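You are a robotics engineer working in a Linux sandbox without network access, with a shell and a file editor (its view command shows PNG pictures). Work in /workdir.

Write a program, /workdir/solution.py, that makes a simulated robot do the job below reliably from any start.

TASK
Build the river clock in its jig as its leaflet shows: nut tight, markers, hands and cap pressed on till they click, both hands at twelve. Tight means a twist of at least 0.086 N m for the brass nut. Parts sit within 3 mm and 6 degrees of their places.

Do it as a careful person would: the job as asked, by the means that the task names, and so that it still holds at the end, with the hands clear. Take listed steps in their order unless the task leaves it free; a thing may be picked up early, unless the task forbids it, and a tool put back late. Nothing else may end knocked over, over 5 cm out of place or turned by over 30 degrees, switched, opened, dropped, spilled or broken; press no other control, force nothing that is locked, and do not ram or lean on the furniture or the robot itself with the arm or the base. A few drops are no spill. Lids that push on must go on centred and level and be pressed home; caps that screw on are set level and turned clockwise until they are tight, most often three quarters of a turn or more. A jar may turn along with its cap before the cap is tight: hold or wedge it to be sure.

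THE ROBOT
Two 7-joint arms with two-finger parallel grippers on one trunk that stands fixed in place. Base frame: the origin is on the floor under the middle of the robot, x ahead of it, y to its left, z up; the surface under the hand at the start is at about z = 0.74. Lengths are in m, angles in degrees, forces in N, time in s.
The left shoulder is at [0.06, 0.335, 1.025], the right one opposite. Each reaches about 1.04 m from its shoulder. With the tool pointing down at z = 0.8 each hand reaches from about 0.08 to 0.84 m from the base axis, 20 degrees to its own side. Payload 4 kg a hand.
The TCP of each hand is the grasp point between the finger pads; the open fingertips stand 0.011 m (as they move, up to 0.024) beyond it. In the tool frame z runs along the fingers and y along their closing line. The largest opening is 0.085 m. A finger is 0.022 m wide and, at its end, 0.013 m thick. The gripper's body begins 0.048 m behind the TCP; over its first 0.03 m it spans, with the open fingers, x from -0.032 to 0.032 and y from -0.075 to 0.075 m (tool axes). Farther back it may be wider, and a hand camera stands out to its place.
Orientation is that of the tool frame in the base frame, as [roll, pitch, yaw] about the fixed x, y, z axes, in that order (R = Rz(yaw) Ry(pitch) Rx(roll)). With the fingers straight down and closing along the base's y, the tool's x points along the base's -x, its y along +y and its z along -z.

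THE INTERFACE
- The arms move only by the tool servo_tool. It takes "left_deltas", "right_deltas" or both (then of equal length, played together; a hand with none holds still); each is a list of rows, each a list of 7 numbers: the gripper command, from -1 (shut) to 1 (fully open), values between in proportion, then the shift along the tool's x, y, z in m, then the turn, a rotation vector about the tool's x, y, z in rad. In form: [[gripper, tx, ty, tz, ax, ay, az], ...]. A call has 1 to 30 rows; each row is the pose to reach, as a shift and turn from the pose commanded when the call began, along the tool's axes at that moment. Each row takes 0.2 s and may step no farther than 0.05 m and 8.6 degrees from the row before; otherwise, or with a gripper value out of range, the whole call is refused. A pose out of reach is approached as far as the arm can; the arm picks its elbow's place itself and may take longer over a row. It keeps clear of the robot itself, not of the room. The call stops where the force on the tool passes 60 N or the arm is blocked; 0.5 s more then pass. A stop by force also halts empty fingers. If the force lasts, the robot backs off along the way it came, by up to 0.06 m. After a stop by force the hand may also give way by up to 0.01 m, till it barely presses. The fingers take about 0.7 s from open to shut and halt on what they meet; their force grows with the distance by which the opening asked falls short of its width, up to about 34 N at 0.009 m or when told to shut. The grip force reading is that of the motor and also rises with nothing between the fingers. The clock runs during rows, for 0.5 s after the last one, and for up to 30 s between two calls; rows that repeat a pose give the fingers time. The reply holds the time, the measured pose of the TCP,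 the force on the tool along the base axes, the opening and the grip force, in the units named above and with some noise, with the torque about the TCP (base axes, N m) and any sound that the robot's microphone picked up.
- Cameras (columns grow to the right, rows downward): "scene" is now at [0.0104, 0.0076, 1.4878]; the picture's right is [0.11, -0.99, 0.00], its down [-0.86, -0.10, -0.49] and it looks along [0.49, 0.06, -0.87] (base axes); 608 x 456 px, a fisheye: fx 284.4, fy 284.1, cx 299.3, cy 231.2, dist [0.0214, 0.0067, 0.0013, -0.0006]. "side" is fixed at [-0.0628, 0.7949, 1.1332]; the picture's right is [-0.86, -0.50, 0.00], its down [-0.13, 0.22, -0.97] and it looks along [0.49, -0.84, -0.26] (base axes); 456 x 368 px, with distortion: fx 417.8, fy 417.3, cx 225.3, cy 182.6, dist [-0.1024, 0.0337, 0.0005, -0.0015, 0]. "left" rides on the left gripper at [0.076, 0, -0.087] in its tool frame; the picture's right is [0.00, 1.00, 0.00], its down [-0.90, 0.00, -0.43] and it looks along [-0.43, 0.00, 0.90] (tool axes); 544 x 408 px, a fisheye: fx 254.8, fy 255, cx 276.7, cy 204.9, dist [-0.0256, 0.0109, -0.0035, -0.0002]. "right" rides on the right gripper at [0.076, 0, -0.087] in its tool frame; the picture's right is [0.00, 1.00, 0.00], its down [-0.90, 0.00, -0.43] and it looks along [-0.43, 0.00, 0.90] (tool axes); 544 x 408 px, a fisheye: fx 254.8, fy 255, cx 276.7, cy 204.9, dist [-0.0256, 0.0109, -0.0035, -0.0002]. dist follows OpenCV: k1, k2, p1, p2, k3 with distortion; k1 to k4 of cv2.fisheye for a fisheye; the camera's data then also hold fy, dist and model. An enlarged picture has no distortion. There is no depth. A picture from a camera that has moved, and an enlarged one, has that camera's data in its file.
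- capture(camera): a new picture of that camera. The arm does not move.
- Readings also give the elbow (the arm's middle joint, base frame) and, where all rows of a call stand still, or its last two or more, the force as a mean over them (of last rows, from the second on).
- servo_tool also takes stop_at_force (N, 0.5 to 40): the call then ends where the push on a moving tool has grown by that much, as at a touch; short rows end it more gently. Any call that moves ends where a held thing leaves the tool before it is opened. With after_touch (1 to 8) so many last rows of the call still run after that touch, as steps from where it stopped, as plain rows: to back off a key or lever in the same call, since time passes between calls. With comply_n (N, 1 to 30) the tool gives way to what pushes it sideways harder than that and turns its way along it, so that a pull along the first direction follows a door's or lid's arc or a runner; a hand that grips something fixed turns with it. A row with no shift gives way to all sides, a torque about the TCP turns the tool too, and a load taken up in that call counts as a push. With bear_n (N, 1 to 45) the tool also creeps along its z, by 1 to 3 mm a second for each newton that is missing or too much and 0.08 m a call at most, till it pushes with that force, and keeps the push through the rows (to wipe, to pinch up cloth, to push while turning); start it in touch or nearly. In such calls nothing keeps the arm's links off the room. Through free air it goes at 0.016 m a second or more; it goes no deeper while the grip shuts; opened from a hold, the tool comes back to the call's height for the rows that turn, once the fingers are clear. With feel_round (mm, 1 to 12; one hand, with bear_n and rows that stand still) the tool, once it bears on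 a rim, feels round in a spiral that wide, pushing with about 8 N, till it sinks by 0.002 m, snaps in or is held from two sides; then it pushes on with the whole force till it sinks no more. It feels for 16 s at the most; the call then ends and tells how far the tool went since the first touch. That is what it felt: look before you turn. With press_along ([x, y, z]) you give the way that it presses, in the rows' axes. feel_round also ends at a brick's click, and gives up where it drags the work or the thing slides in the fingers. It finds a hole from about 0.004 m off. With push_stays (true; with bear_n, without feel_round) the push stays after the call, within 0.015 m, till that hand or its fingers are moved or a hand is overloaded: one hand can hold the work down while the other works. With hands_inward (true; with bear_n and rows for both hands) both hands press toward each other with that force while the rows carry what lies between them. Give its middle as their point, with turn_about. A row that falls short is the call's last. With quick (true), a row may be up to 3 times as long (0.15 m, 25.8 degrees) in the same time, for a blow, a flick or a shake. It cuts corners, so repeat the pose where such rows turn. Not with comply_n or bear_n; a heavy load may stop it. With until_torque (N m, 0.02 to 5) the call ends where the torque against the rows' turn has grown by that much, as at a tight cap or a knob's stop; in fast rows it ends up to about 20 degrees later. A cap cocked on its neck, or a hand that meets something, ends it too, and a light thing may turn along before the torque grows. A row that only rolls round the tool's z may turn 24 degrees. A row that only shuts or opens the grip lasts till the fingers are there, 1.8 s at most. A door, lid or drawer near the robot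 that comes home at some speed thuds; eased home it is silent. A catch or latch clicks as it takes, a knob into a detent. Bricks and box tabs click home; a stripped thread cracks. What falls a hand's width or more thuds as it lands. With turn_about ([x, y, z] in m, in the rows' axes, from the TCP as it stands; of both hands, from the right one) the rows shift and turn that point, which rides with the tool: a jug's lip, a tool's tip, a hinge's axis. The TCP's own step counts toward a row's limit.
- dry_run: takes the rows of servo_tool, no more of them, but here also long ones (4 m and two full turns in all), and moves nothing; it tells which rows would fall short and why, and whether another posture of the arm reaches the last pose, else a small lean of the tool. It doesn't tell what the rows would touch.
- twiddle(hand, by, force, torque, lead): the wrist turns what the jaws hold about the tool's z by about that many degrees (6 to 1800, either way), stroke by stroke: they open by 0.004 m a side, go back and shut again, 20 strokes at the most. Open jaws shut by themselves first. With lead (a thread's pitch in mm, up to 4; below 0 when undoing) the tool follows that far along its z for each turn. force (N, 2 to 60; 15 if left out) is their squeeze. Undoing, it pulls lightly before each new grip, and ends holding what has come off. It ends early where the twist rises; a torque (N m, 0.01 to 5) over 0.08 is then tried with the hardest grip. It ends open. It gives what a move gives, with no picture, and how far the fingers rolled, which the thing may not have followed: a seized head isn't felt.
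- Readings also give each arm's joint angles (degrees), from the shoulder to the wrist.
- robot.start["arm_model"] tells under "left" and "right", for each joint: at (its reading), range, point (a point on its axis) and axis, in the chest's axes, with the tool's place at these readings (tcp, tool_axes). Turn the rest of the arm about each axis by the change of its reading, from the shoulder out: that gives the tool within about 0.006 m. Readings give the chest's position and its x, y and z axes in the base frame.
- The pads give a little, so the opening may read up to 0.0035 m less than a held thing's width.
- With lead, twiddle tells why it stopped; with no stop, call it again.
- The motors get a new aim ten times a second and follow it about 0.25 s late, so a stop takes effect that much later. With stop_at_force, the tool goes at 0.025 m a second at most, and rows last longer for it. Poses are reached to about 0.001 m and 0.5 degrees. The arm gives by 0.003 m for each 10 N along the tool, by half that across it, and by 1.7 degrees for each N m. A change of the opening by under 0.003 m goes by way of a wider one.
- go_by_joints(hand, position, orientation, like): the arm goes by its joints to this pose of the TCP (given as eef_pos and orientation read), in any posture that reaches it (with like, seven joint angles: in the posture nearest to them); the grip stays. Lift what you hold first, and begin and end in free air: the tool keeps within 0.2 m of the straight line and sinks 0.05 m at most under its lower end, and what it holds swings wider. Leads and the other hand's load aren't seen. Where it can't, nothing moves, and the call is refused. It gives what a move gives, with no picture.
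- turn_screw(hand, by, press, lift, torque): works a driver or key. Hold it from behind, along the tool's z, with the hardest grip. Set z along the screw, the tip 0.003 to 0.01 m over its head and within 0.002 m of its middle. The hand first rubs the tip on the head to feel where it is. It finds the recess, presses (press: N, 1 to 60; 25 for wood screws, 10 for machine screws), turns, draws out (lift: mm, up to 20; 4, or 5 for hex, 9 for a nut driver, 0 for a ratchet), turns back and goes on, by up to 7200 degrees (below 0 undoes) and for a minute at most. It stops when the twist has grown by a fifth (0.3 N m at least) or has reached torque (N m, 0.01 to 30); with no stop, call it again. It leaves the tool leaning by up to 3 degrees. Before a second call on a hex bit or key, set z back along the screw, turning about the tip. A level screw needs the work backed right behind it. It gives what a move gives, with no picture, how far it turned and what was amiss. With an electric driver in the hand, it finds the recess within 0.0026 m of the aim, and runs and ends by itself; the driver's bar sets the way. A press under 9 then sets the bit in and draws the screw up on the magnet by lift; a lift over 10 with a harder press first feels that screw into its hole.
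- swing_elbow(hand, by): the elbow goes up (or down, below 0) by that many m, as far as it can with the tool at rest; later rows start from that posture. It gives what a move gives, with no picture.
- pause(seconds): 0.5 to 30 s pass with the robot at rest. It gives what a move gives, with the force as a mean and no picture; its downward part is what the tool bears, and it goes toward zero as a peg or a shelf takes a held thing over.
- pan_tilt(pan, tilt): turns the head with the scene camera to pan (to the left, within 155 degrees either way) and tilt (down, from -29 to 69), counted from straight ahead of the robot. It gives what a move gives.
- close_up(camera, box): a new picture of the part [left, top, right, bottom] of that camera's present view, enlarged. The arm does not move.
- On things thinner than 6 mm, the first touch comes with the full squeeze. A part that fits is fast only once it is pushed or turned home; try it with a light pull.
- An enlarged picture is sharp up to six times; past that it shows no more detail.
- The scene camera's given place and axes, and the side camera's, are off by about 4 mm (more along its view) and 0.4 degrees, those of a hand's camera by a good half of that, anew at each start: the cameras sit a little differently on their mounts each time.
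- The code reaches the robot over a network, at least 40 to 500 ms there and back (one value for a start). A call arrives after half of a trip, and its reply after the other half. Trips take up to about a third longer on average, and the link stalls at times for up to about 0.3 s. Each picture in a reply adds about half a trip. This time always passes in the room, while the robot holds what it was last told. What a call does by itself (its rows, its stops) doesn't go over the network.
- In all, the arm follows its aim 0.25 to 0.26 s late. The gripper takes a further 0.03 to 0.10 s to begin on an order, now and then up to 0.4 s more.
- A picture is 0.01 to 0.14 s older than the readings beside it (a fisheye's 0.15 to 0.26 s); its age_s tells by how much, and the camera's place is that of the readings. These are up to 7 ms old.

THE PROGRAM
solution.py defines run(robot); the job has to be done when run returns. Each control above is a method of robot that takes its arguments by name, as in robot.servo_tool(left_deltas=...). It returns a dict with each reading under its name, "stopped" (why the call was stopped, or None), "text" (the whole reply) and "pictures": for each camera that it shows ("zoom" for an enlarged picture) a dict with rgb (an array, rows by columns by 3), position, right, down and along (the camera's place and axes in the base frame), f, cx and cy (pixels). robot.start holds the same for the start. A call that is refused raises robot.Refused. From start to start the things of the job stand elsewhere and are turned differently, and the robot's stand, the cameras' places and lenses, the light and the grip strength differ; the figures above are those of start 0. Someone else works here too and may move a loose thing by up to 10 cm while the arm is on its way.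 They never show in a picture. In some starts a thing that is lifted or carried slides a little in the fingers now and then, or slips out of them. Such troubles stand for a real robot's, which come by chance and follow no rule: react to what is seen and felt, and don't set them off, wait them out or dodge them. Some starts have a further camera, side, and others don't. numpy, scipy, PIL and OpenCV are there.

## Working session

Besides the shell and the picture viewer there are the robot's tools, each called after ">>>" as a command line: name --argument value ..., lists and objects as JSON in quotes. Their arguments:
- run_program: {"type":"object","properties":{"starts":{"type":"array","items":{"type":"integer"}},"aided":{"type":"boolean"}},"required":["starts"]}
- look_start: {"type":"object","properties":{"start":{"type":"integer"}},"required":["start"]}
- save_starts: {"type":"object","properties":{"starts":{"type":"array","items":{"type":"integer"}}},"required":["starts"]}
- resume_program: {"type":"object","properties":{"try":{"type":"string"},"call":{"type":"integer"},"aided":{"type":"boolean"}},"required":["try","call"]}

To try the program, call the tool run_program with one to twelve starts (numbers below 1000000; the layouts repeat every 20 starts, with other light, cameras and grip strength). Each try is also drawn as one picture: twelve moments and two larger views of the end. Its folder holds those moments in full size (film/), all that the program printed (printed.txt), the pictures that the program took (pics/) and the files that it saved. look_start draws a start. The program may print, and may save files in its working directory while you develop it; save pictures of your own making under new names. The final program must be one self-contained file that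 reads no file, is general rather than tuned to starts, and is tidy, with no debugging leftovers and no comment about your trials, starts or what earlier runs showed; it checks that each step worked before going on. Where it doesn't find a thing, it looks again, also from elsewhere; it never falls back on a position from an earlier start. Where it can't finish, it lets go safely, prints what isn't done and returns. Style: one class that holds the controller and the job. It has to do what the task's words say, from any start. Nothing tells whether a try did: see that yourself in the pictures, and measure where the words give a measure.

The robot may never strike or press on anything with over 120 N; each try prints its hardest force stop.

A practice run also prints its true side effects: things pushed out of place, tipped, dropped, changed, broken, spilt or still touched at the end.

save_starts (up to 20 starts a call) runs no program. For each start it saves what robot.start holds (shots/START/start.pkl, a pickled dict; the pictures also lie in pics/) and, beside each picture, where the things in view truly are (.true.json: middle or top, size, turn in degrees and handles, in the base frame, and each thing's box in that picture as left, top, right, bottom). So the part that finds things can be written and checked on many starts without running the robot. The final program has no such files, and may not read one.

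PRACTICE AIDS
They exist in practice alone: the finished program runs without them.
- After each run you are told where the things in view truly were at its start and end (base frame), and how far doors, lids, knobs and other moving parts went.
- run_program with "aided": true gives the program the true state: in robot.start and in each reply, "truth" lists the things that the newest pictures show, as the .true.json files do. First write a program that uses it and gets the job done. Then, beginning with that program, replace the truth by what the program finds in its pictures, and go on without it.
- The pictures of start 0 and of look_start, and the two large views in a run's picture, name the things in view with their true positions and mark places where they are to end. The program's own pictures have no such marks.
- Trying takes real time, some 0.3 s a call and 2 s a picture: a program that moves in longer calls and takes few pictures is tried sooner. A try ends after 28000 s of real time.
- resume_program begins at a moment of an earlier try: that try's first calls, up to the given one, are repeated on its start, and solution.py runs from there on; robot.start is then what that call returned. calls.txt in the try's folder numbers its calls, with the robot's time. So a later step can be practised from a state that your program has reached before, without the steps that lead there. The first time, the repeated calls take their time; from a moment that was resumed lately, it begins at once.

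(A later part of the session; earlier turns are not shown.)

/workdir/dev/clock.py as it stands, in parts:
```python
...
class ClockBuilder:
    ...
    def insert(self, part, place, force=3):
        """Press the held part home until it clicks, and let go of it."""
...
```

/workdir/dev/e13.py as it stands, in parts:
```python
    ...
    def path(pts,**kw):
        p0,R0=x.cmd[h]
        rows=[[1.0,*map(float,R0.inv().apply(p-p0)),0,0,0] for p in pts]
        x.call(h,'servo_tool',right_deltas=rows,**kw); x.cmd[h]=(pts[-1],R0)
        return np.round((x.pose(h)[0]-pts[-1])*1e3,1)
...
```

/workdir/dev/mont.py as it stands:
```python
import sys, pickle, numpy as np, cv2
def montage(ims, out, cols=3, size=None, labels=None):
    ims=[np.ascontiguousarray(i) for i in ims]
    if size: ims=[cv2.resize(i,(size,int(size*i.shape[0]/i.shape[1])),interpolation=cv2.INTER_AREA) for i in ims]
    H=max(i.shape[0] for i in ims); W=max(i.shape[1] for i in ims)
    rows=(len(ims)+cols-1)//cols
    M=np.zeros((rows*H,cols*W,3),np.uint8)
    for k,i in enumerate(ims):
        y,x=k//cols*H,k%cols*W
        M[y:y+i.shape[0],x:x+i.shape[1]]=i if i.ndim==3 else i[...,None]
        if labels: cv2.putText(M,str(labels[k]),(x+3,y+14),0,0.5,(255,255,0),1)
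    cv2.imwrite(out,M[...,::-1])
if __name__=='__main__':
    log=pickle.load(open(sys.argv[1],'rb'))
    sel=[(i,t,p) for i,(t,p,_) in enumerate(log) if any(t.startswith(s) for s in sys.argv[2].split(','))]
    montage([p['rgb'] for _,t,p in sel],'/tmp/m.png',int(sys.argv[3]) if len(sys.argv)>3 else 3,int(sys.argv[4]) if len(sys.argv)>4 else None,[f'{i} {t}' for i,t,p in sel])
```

>>> run_program --starts '[0,3,4,5,6,11,12]' --aided true

```text
start 0: the program ran to its end; ended at 52 s after 36 calls; force stops 0; side effects: none; picture: runs/044_start0/film.png
truly, at the start (base frame, m): clock movement middle [0.383, 0.292, 0.772], turned -68.0 degrees; river dial middle [0.568, 0.297, 0.799], turned -113.0 degrees; rubber washer middle [0.561, -0.071, 0.757], turned -88.0 degrees; steel washer middle [0.497, -0.073, 0.757], turned -88.0 degrees; brass hour marker middle [0.352, -0.143, 0.755], turned -88.0 degrees; maple hour marker middle [0.353, -0.181, 0.755], turned -88.0 degrees; maple hour marker middle [0.354, -0.219, 0.755], turned -88.0 degrees; brass hour marker middle [0.356, -0.257, 0.755], turned -88.0 degrees; maple hour marker middle [0.357, -0.295, 0.755], turned -88.0 degrees; maple hour marker middle [0.358, -0.333, 0.755], turned -88.0 degrees; brass hour marker middle [0.394, -0.141, 0.755], turned -88.0 degrees; maple hour marker middle [0.395, -0.179, 0.755], turned -88.0 degrees; maple hour marker middle [0.396, -0.217, 0.755], turned -88.0 degrees; brass hour marker middle [0.397, -0.255, 0.755], turned -88.0 degrees; maple hour marker middle [0.399, -0.293, 0.755], turned -88.0 degrees; maple hour marker middle [0.4, -0.331, 0.755], turned -88.0 degrees
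truly, at the end (base frame, m): clock movement middle [0.383, 0.292, 0.772], turned -68.0 degrees; river dial middle [0.568, 0.297, 0.799], turned -113.0 degrees; rubber washer middle [0.561, -0.071, 0.757], turned -88.0 degrees; steel washer middle [0.554, -0.414, 0.741], turned -113.0 degrees; brass hour marker middle [0.352, -0.143, 0.755], turned -88.0 degrees; maple hour marker middle [0.353, -0.181, 0.755], turned -88.0 degrees; maple hour marker middle [0.354, -0.219, 0.755], turned -88.0 degrees; brass hour marker middle [0.356, -0.257, 0.755], turned -88.0 degrees; maple hour marker middle [0.357, -0.295, 0.755], turned -88.0 degrees; maple hour marker middle [0.358, -0.333, 0.755], turned -88.0 degrees; brass hour marker middle [0.394, -0.141, 0.755], turned -88.0 degrees; maple hour marker middle [0.395, -0.179, 0.755], turned -88.0 degrees; maple hour marker middle [0.396, -0.217, 0.755], turned -88.0 degrees; brass hour marker middle [0.397, -0.255, 0.755], turned -88.0 degrees; maple hour marker middle [0.399, -0.293, 0.755], turned -88.0 degrees; maple hour marker middle [0.4, -0.331, 0.755], turned -88.0 degrees
d, corners, step) + last, **options)
           ~~~~~~~~~~~^^^^^^^^^^^^^^^^^^^^^^^^^^^^^^^^^^^^^^^^^^^^^^^^^^^
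  File "solution.py", line 1710, in follow
    return super().follow(hand, poses, **options)
           ~~~~~~~~~~~~~~^^^^^^^^^^^^^^^^^^^^^^^^
  File "solution.py", line 726, in follow
    raise RuntimeError(f"the {hand} arm: {reply['stopped'] or 'out of reach'}")
RuntimeError: the right arm: stopped in row 3 (right hand): the arm was blocked; the commanded pose is now the measured one

t 52.4 MB 233 /workdir/runs/044_start0

start 3: the program ran to its end; ended at 80 s after 51 calls; force stops 0; side effects: none; picture: runs/044_start3/film.png
truly, at the start (base frame, m): clock movement middle [0.432, 0.22, 0.772], turned -125.0 degrees; river dial middle [0.416, 0.421, 0.799], turned -124.0 degrees; rubber washer middle [0.609, -0.119, 0.757], turned -93.0 degrees; steel washer middle [0.545, -0.116, 0.757], turned -93.0 degrees; brass hour marker middle [0.351, -0.151, 0.755], turned -80.0 degrees; maple hour marker middle [0.358, -0.188, 0.755], turned -80.0 degrees; maple hour marker middle [0.364, -0.225, 0.755], turned -80.0 degrees; brass hour marker middle [0.371, -0.263, 0.755], turned -80.0 degrees; maple hour marker middle [0.377, -0.3, 0.755], turned -80.0 degrees; maple hour marker middle [0.384, -0.338, 0.755], turned -80.0 degrees; brass hour marker middle [0.392, -0.143, 0.755], turned -80.0 degrees; maple hour marker middle [0.399, -0.181, 0.755], turned -80.0 degrees; maple hour marker middle [0.405, -0.218, 0.755], turned -80.0 degrees; brass hour marker middle [0.412, -0.256, 0.755], turned -80.0 degrees; maple hour marker middle [0.418, -0.293, 0.755], turned -80.0 degrees; maple hour marker middle [0.425, -0.331, 0.755], turned -80.0 degrees
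truly, at the end (base frame, m): clock movement middle [0.465, 0.071, 0.821], turned -90.0 degrees; river dial middle [0.416, 0.421, 0.799], turned -124.0 degrees; rubber washer middle [0.609, -0.119, 0.757], turned -93.0 degrees; steel washer middle [0.545, -0.116, 0.757], turned -93.0 degrees; brass hour marker middle [0.351, -0.151, 0.755], turned -80.0 degrees; maple hour marker middle [0.358, -0.188, 0.755], turned -80.0 degrees; maple hour marker middle [0.364, -0.225, 0.755], turned -80.0 degrees; brass hour marker middle [0.371, -0.263, 0.755], turned -80.0 degrees; maple hour marker middle [0.377, -0.3, 0.755], turned -80.0 degrees; maple hour marker middle [0.384, -0.338, 0.755], turned -80.0 degrees; brass hour marker middle [0.392, -0.143, 0.755], turned -80.0 degrees; maple hour marker middle [0.399, -0.181, 0.755], turned -80.0 degrees; maple hour marker middle [0.405, -0.218, 0.755], turned -80.0 degrees; brass hour marker middle [0.412, -0.256, 0.755], turned -80.0 degrees; maple hour marker middle [0.418, -0.293, 0.755], turned -80.0 degrees; maple hour marker middle [0.425, -0.331, 0.755], turned -80.0 degrees
      ^^^^^^^^^^^^^^^^^^^^^^^^^^^^^^^^^^^^^^^^^^^^^^^^^^^^^
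  File "solution.py", line 797, in bring
    self.settle(hand, place, turn, via, step=0.02)
    ~~~~~~~~~~~^^^^^^^^^^^^^^^^^^^^^^^^^^^^^^^^^^^
  File "solution.py", line 757, in settle
    return self.follow(hand, line(hand, corners, step) + last, **options)
           ~~~~~~~~~~~^^^^^^^^^^^^^^^^^^^^^^^^^^^^^^^^^^^^^^^^^^^^^^^^^^^
  File "solution.py", line 1709, in follow
    raise RuntimeError('forced drop')
RuntimeError: forced drop

t 80.3 MB 234 /workdir/runs/044_start3

start 4: the program ran to its end; ended at 53 s after 36 calls; force stops 0; side effects: none; picture: runs/044_start4/film.png
truly, at the start (base frame, m): clock movement middle [0.38, 0.289, 0.772], turned -98.0 degrees; river dial middle [0.546, 0.268, 0.799], turned -111.0 degrees; rubber washer middle [0.614, -0.104, 0.757], turned -89.0 degrees; steel washer middle [0.55, -0.104, 0.757], turned -89.0 degrees; brass hour marker middle [0.375, -0.071, 0.755], turned -98.0 degrees; maple hour marker middle [0.37, -0.108, 0.755], turned -98.0 degrees; maple hour marker middle [0.364, -0.146, 0.755], turned -98.0 degrees; brass hour marker middle [0.358, -0.183, 0.755], turned -98.0 degrees; maple hour marker middle [0.353, -0.221, 0.755], turned -98.0 degrees; maple hour marker middle [0.347, -0.259, 0.755], turned -98.0 degrees; brass hour marker middle [0.417, -0.077, 0.755], turned -98.0 degrees; maple hour marker middle [0.411, -0.114, 0.755], turned -98.0 degrees; maple hour marker middle [0.406, -0.152, 0.755], turned -98.0 degrees; brass hour marker middle [0.4, -0.189, 0.755], turned -98.0 degrees; maple hour marker middle [0.394, -0.227, 0.755], turned -98.0 degrees; maple hour marker middle [0.389, -0.265, 0.755], turned -98.0 degrees
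truly, at the end (base frame, m): clock movement middle [0.38, 0.289, 0.772], turned -98.0 degrees; river dial middle [0.546, 0.268, 0.799], turned -111.0 degrees; rubber washer middle [0.614, -0.104, 0.757], turned -89.0 degrees; steel washer middle [0.5, -0.402, 0.741], turned -113.0 degrees; brass hour marker middle [0.375, -0.071, 0.755], turned -98.0 degrees; maple hour marker middle [0.37, -0.108, 0.755], turned -98.0 degrees; maple hour marker middle [0.364, -0.146, 0.755], turned -98.0 degrees; brass hour marker middle [0.358, -0.183, 0.755], turned -98.0 degrees; maple hour marker middle [0.353, -0.221, 0.755], turned -98.0 degrees; maple hour marker middle [0.347, -0.259, 0.755], turned -98.0 degrees; brass hour marker middle [0.417, -0.077, 0.755], turned -98.0 degrees; maple hour marker middle [0.411, -0.114, 0.755], turned -98.0 degrees; maple hour marker middle [0.406, -0.152, 0.755], turned -98.0 degrees; brass hour marker middle [0.4, -0.189, 0.755], turned -98.0 degrees; maple hour marker middle [0.394, -0.227, 0.755], turned -98.0 degrees; maple hour marker middle [0.389, -0.265, 0.755], turned -98.0 degrees
ions)
           ~~~~~~~~~~~^^^^^^^^^^^^^^^^^^^^^^^^^^^^^^^^^^^^^^^^^^^^^^^^^^^
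  File "solution.py", line 1710, in follow
    return super().follow(hand, poses, **options)
           ~~~~~~~~~~~~~~^^^^^^^^^^^^^^^^^^^^^^^^
  File "solution.py", line 726, in follow
    raise RuntimeError(f"the {hand} arm: {reply['stopped'] or 'out of reach'}")
RuntimeError: the right arm: stopped in row 3 (right hand): the arm was blocked (forearm on something outside); the commanded pose is now the measured one

t 53.2 MB 233 /workdir/runs/044_start4

start 5: the program ran to its end; ended at 137 s after 78 calls; force stops 1, the hardest at 67 N; side effects: none; picture: runs/044_start5/film.png
truly, at the start (base frame, m): clock movement middle [0.377, 0.261, 0.772], turned -109.0 degrees; river dial middle [0.549, 0.27, 0.799], turned -120.0 degrees; rubber washer middle [0.672, -0.15, 0.757], turned -113.0 degrees; steel washer middle [0.613, -0.126, 0.757], turned -113.0 degrees; brass hour marker middle [0.348, -0.092, 0.755], turned -77.0 degrees; maple hour marker middle [0.356, -0.129, 0.755], turned -77.0 degrees; maple hour marker middle [0.364, -0.167, 0.755], turned -77.0 degrees; brass hour marker middle [0.373, -0.204, 0.755], turned -77.0 degrees; maple hour marker middle [0.381, -0.241, 0.755], turned -77.0 degrees; maple hour marker middle [0.389, -0.278, 0.755], turned -77.0 degrees; brass hour marker middle [0.388, -0.083, 0.755], turned -77.0 degrees; maple hour marker middle [0.397, -0.12, 0.755], turned -77.0 degrees; maple hour marker middle [0.405, -0.157, 0.755], turned -77.0 degrees; brass hour marker middle [0.414, -0.194, 0.755], turned -77.0 degrees; maple hour marker middle [0.422, -0.231, 0.755], turned -77.0 degrees; maple hour marker middle [0.43, -0.268, 0.755], turned -77.0 degrees
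truly, at the end (base frame, m): clock movement middle [0.377, 0.261, 0.772], turned -109.0 degrees; river dial middle [0.549, 0.27, 0.799], turned -120.0 degrees; rubber washer middle [0.672, -0.15, 0.757], turned -113.0 degrees; steel washer middle [0.335, 0.044, 0.741], turned -153.0 degrees; brass hour marker middle [0.348, -0.092, 0.755], turned -77.0 degrees; maple hour marker middle [0.356, -0.129, 0.755], turned -77.0 degrees; maple hour marker middle [0.364, -0.167, 0.755], turned -77.0 degrees; brass hour marker middle [0.373, -0.204, 0.755], turned -77.0 degrees; maple hour marker middle [0.381, -0.241, 0.755], turned -77.0 degrees; maple hour marker middle [0.389, -0.278, 0.755], turned -77.0 degrees; brass hour marker middle [0.388, -0.083, 0.755], turned -77.0 degrees; maple hour marker middle [0.397, -0.12, 0.755], turned -77.0 degrees; maple hour marker middle [0.405, -0.157, 0.755], turned -77.0 degrees; brass hour marker middle [0.414, -0.194, 0.755], turned -77.0 degrees; maple hour marker middle [0.422, -0.231, 0.755], turned -77.0 degrees; maple hour marker middle [0.43, -0.268, 0.755], turned -77.0 degrees
lean 12 press 25.0 end 22.4 slow 8: F 16>19 dz 1.0 op 23.9 g 6.0 lost | op 22.7  0
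lean 0 press 4.0 end 21.0 slow 1: F -0>2 dz 0.9 op 22.5 g 2.3 | op 21.1  0
lean 30 press -0.5 end 21.8 slow 1: F -0>0 dz -0.1 op 22.1 g 0.1 | op 22.1  0
^^^^^^^^^^^^^^^^^^^^^^^^^^^^^^^^^^^^^^^^^^^^
  File "solution.py", line 1710, in follow
    return super().follow(hand, poses, **options)
           ~~~~~~~~~~~~~~^^^^^^^^^^^^^^^^^^^^^^^^
  File "solution.py", line 726, in follow
    raise RuntimeError(f"the {hand} arm: {reply['stopped'] or 'out of reach'}")
RuntimeError: the right arm: stopped in row 5 (right hand): the force on the tool passed its limit at 67 N (the readings are from after the stop); the commanded pose is now the measured one

t 136.4 MB 233 /workdir/runs/044_start5

start 6: the program ran to its end; ended at 74 s after 51 calls; force stops 0; side effects: none; picture: runs/044_start6/film.png
truly, at the start (base frame, m): clock movement middle [0.392, 0.244, 0.772], turned -74.0 degrees; river dial middle [0.546, 0.356, 0.799], turned -98.0 degrees; rubber washer middle [0.59, -0.149, 0.757], turned -84.0 degrees; steel washer middle [0.527, -0.156, 0.757], turned -84.0 degrees; brass hour marker middle [0.344, -0.104, 0.755], turned -77.0 degrees; maple hour marker middle [0.353, -0.141, 0.755], turned -77.0 degrees; maple hour marker middle [0.361, -0.178, 0.755], turned -77.0 degrees; brass hour marker middle [0.37, -0.215, 0.755], turned -77.0 degrees; maple hour marker middle [0.379, -0.253, 0.755], turned -77.0 degrees; maple hour marker middle [0.387, -0.29, 0.755], turned -77.0 degrees; brass hour marker middle [0.385, -0.095, 0.755], turned -77.0 degrees; maple hour marker middle [0.394, -0.132, 0.755], turned -77.0 degrees; maple hour marker middle [0.402, -0.169, 0.755], turned -77.0 degrees; brass hour marker middle [0.411, -0.206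, 0.755], turned -77.0 degrees; maple hour marker middle [0.419, -0.243, 0.755], turned -77.0 degrees; maple hour marker middle [0.428, -0.28, 0.755], turned -77.0 degrees
truly, at the end (base frame, m): clock movement middle [0.392, 0.244, 0.772], turned -74.0 degrees; river dial middle [0.546, 0.356, 0.799], turned -98.0 degrees; rubber washer middle [0.59, -0.149, 0.757], turned -84.0 degrees; steel washer middle [0.499, -0.399, 0.741], turned -113.0 degrees; brass hour marker middle [0.344, -0.104, 0.755], turned -77.0 degrees; maple hour marker middle [0.353, -0.141, 0.755], turned -77.0 degrees; maple hour marker middle [0.361, -0.178, 0.755], turned -77.0 degrees; brass hour marker middle [0.37, -0.215, 0.755], turned -77.0 degrees; maple hour marker middle [0.379, -0.253, 0.755], turned -77.0 degrees; maple hour marker middle [0.387, -0.29, 0.755], turned -77.0 degrees; brass hour marker middle [0.385, -0.095, 0.755], turned -77.0 degrees; maple hour marker middle [0.394, -0.132, 0.755], turned -77.0 degrees; maple hour marker middle [0.402, -0.169, 0.755], turned -77.0 degrees; brass hour marker middle [0.411, -0.206, 0.755], turned -77.0 degrees; maple hour marker middle [0.419, -0.243, 0.755], turned -77.0 degrees; maple hour marker middle [0.428, -0.28, 0.755], turned -77.0 degrees
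lean 0 press 4.0 end 21.0 slow 1: F 3>4 dz -0.5 op 21.2 g 0.4 | op 21.2  0
ions)
           ~~~~~~~~~~~^^^^^^^^^^^^^^^^^^^^^^^^^^^^^^^^^^^^^^^^^^^^^^^^^^^
  File "solution.py", line 1710, in follow
    return super().follow(hand, poses, **options)
           ~~~~~~~~~~~~~~^^^^^^^^^^^^^^^^^^^^^^^^
  File "solution.py", line 726, in follow
    raise RuntimeError(f"the {hand} arm: {reply['stopped'] or 'out of reach'}")
RuntimeError: the right arm: stopped in row 3 (right hand): the arm was blocked (forearm on something outside); the commanded pose is now the measured one

t 73.5 MB 233 /workdir/runs/044_start6

start 11: the program ran to its end; ended at 102 s after 57 calls; force stops 0; side effects: none; picture: runs/044_start11/film.png
truly, at the start (base frame, m): clock movement middle [0.357, 0.216, 0.772], turned -95.0 degrees; river dial middle [0.495, 0.409, 0.799], turned -56.0 degrees; rubber washer middle [0.592, -0.105, 0.757], turned -90.0 degrees; steel washer middle [0.528, -0.105, 0.757], turned -90.0 degrees; brass hour marker middle [0.348, -0.141, 0.755], turned -69.0 degrees; maple hour marker middle [0.362, -0.176, 0.755], turned -69.0 degrees; maple hour marker middle [0.375, -0.212, 0.755], turned -69.0 degrees; brass hour marker middle [0.389, -0.247, 0.755], turned -69.0 degrees; maple hour marker middle [0.403, -0.283, 0.755], turned -69.0 degrees; maple hour marker middle [0.416, -0.318, 0.755], turned -69.0 degrees; brass hour marker middle [0.388, -0.126, 0.755], turned -69.0 degrees; maple hour marker middle [0.401, -0.161, 0.755], turned -69.0 degrees; maple hour marker middle [0.415, -0.197, 0.755], turned -69.0 degrees; brass hour marker middle [0.428, -0.232, 0.755], turned -69.0 degrees; maple hour marker middle [0.442, -0.268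, 0.755], turned -69.0 degrees; maple hour marker middle [0.455, -0.303, 0.755], turned -69.0 degrees
truly, at the end (base frame, m): clock movement middle [0.465, 0.07, 0.821], turned -90.0 degrees; river dial middle [0.495, 0.409, 0.799], turned -56.0 degrees; rubber washer middle [0.592, -0.105, 0.757], turned -90.0 degrees; steel washer middle [0.528, -0.105, 0.757], turned -90.0 degrees; brass hour marker middle [0.348, -0.141, 0.755], turned -69.0 degrees; maple hour marker middle [0.362, -0.176, 0.755], turned -69.0 degrees; maple hour marker middle [0.375, -0.212, 0.755], turned -69.0 degrees; brass hour marker middle [0.389, -0.247, 0.755], turned -69.0 degrees; maple hour marker middle [0.403, -0.283, 0.755], turned -69.0 degrees; maple hour marker middle [0.416, -0.318, 0.755], turned -69.0 degrees; brass hour marker middle [0.388, -0.126, 0.755], turned -69.0 degrees; maple hour marker middle [0.401, -0.161, 0.755], turned -69.0 degrees; maple hour marker middle [0.415, -0.197, 0.755], turned -69.0 degrees; brass hour marker middle [0.428, -0.232, 0.755], turned -69.0 degrees; maple hour marker middle [0.442, -0.268, 0.755], turned -69.0 degrees; maple hour marker middle [0.455, -0.303, 0.755], turned -69.0 degrees
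rise(hand, low if far else place[2])
    ~~~~~~~~~^^^^^^^^^^^^^^^^^^^^^^^^^^^^^^^^
  File "solution.py", line 786, in rise
    self.follow(hand, line(hand, [(place, turn), clear], 5.1 * MM)
    ~~~~~~~~~~~^^^^^^^^^^^^^^^^^^^^^^^^^^^^^^^^^^^^^^^^^^^^^^^^^^^
                + line(hand, [clear, (at(place, z), turn)], 0.025))
                ^^^^^^^^^^^^^^^^^^^^^^^^^^^^^^^^^^^^^^^^^^^^^^^^^^^
  File "solution.py", line 1709, in follow
    raise RuntimeError('forced drop')
RuntimeError: forced drop

t 101.6 MB 237 /workdir/runs/044_start11

start 12: the program ran to its end; ended at 64 s after 38 calls; force stops 0; side effects: none; picture: runs/044_start12/film.png
truly, at the start (base frame, m): clock movement middle [0.372, 0.211, 0.772], turned -83.0 degrees; river dial middle [0.563, 0.255, 0.799], turned -96.0 degrees; rubber washer middle [0.576, -0.135, 0.757], turned -89.0 degrees; steel washer middle [0.512, -0.137, 0.757], turned -89.0 degrees; brass hour marker middle [0.355, -0.109, 0.755], turned -95.0 degrees; maple hour marker middle [0.352, -0.146, 0.755], turned -95.0 degrees; maple hour marker middle [0.349, -0.184, 0.755], turned -95.0 degrees; brass hour marker middle [0.346, -0.222, 0.755], turned -95.0 degrees; maple hour marker middle [0.343, -0.26, 0.755], turned -95.0 degrees; maple hour marker middle [0.34, -0.298, 0.755], turned -95.0 degrees; brass hour marker middle [0.397, -0.112, 0.755], turned -95.0 degrees; maple hour marker middle [0.394, -0.15, 0.755], turned -95.0 degrees; maple hour marker middle [0.391, -0.188, 0.755], turned -95.0 degrees; brass hour marker middle [0.388, -0.226, 0.755], turned -95.0 degrees; maple hour marker middle [0.385, -0.264, 0.755], turned -95.0 degrees; maple hour marker middle [0.382, -0.301, 0.755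], turned -95.0 degrees
truly, at the end (base frame, m): clock movement middle [0.372, 0.211, 0.772], turned -83.0 degrees; river dial middle [0.563, 0.255, 0.799], turned -96.0 degrees; rubber washer middle [0.576, -0.135, 0.757], turned -89.0 degrees; steel washer middle [0.433, -0.386, 0.741], turned -112.0 degrees; brass hour marker middle [0.355, -0.109, 0.755], turned -95.0 degrees; maple hour marker middle [0.352, -0.146, 0.755], turned -95.0 degrees; maple hour marker middle [0.349, -0.184, 0.755], turned -95.0 degrees; brass hour marker middle [0.346, -0.222, 0.755], turned -95.0 degrees; maple hour marker middle [0.343, -0.26, 0.755], turned -95.0 degrees; maple hour marker middle [0.34, -0.298, 0.755], turned -95.0 degrees; brass hour marker middle [0.397, -0.112, 0.755], turned -95.0 degrees; maple hour marker middle [0.394, -0.15, 0.755], turned -95.0 degrees; maple hour marker middle [0.391, -0.188, 0.755], turned -95.0 degrees; brass hour marker middle [0.388, -0.226, 0.755], turned -95.0 degrees; maple hour marker middle [0.385, -0.264, 0.755], turned -95.0 degrees; maple hour marker middle [0.382, -0.301, 0.755], turned -95.0 degrees
ions)
           ~~~~~~~~~~~^^^^^^^^^^^^^^^^^^^^^^^^^^^^^^^^^^^^^^^^^^^^^^^^^^^
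  File "solution.py", line 1710, in follow
    return super().follow(hand, poses, **options)
           ~~~~~~~~~~~~~~^^^^^^^^^^^^^^^^^^^^^^^^
  File "solution.py", line 726, in follow
    raise RuntimeError(f"the {hand} arm: {reply['stopped'] or 'out of reach'}")
RuntimeError: the right arm: stopped in row 3 (right hand): the arm was blocked (forearm on something outside); the commanded pose is now the measured one

t 64.2 MB 233 /workdir/runs/044_start12
```

```bash
cd /workdir; for s in 0 4 6 12; do tail -4 runs/044_start$s/trace.txt | cut -c1-170; echo; done; tail -5 runs/044_start5/trace.txt | cut -c1-150; grep -h -o "ELBOW.*" runs/042*/trace.txt runs/043*/trace.txt | sort -t, -k2 -n | head -3; python3 - <<'E'
import sys; sys.path.insert(0,'dev')
from mont import montage
import cv2,glob
f=[sorted(glob.glob(f'runs/044_start{s}/film/*'))[-1] for s in (4,6)]; print(sorted(glob.glob('runs/044_start4/film/*')))
montage([cv2.imread(p)[...,::-1] for p in ['runs/044_start4/film.png']],'/tmp/m.png',1,1000)
E
```

```text
31 t45.6 grip<run r [499.4 -399.8 764.4] 179.9,0.1,90.1 F[-0.1 0.6 -0.4] op34.3 ELBOW [0.3336, -0.3906, 1.3367]
32 t48.0 rise<travel r [499.1 -400.6 916.2] 179.9,0.0,90.1 F[-0.4 1.0 -0.5] op34.3 ELBOW [0.2426, -0.3792, 1.4019]
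34 t51.0 settle<travel r [500.6 -400.5 813.4] 179.9,-0.1,90.1 F[1.2 0.1 -0.4] op31.3 ELBOW [0.3015, -0.3909, 1.3643]
36 t52.4 settle<run r [518.1 -401.9 807.7] 180.0,-8.7,90.9 F[0.4 1.2 -0.1] op31.3 the right forearm leant on something, up to 24 N stopped in row 3 (right hand): the arm 

31 t46.1 grip<run r [500.3 -401.4 763.7] 179.9,-0.1,89.8 F[0.2 0.2 0.6] op34.4 ELBOW [0.3318, -0.3933, 1.3404]
32 t48.5 rise<travel r [500.4 -399.2 916.4] 179.9,-0.1,89.8 F[0.2 -0.7 -0.2] op34.4 ELBOW [0.2402, -0.3799, 1.4049]
34 t51.7 settle<travel r [500.9 -398.8 814.5] 179.9,-0.1,89.8 F[0.6 -1.1 -0.7] op31.5 ELBOW [0.2978, -0.3912, 1.3666]
36 t53.2 settle<run r [498.3 -394.1 798.1] 180.2,-8.5,90.5 F[0.4 0.4 -0.9] op31.5 the right forearm leant on something, up to 18 N stopped in row 3 (right hand): the arm 

46 t67.0 shift<run r [500.9 -399.1 806.0] 179.9,0.1,89.9 F[0.3 0.4 0.2] op33.9 ELBOW [0.3024, -0.3943, 1.3619]
47 t69.0 rise<travel r [500.0 -399.1 914.9] 179.9,0.0,89.9 F[0.4 0.4 -0.7] op33.9 ELBOW [0.242, -0.3881, 1.4009]
49 t72.0 settle<travel r [499.8 -399.1 814.8] 180.0,0.1,89.9 F[-0.1 -0.7 -0.1] op31.2 ELBOW [0.2998, -0.3944, 1.3657]
51 t73.5 settle<run r [500.9 -394.3 810.7] 180.0,-8.0,90.9 F[-0.1 -0.5 -0.4] op31.2 the right forearm leant on something, up to 27 N stopped in row 3 (right hand): the ar

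33 t56.2 grip<run r [500.4 -400.9 763.7] 180.1,0.1,90.1 F[0.1 0.3 -0.2] op33.8 ELBOW [0.332, -0.3938, 1.3426]
34 t58.8 rise<travel r [498.7 -399.7 916.1] 180.0,0.1,90.1 F[0.1 -0.3 0.3] op33.8 ELBOW [0.2386, -0.3826, 1.4021]
36 t62.4 settle<travel r [499.3 -399.4 816.2] 180.1,0.1,90.1 F[-0.6 -0.2 -0.2] op31.0 ELBOW [0.299, -0.3929, 1.3642]
38 t64.2 settle<run r [502.4 -391.0 798.8] 179.8,-8.9,91.1 F[-0.5 -0.5 1.3] op31.0 the right forearm leant on something, up to 17 N stopped in row 3 (right hand): the arm

72 t127.7 rise<travel r [336.5 38.7 914.8] 180.0,-30.1,90.0 F[-0.3 -0.2 -0.6] op34.0
74 t130.3 lean<travel r [337.5 39.7 913.9] 180.0,-14.9,90.0 F[0.3 0.1 0.5] op34.0
75 t131.7 lean<travel r [337.0 39.7 913.9] 180.1,0.0,90.1 F[-0.5 -0.7 0.2] op34.0
76 t134.2 settle<travel r [335.5 42.9 814.4] 180.0,0.1,90.1 F[-0.5 0.3 0.0] op30.8
78 t136.4 settle<run r [333.7 45.5 803.3] 173.6,-1.4,88.5 F[1.1 -0.2 -0.6] op51.2 stopped in row 5 (right hand): the force on the tool passed its limi
ELBOW [0.1781, -0.4924, 1.3939]
ELBOW [0.2397, -0.471, 1.3809]
ELBOW [0.1819, -0.4285, 1.4125]
['runs/044_start4/film/00_0s.png', 'runs/044_start4/film/01_7s.png', 'runs/044_start4/film/02_8s.png', 'runs/044_start4/film/03_8s.png', 'runs/044_start4/film/04_14s.png', 'runs/044_start4/film/05_21s.png', 'runs/044_start4/film/06_29s.png', 'runs/044_start4/film/07_35s.png', 'runs/044_start4/film/08_43s.png', 'runs/044_start4/film/09_43s.png', 'runs/044_start4/film/10_49s.png', 'runs/044_start4/film/11_53s.png']
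```

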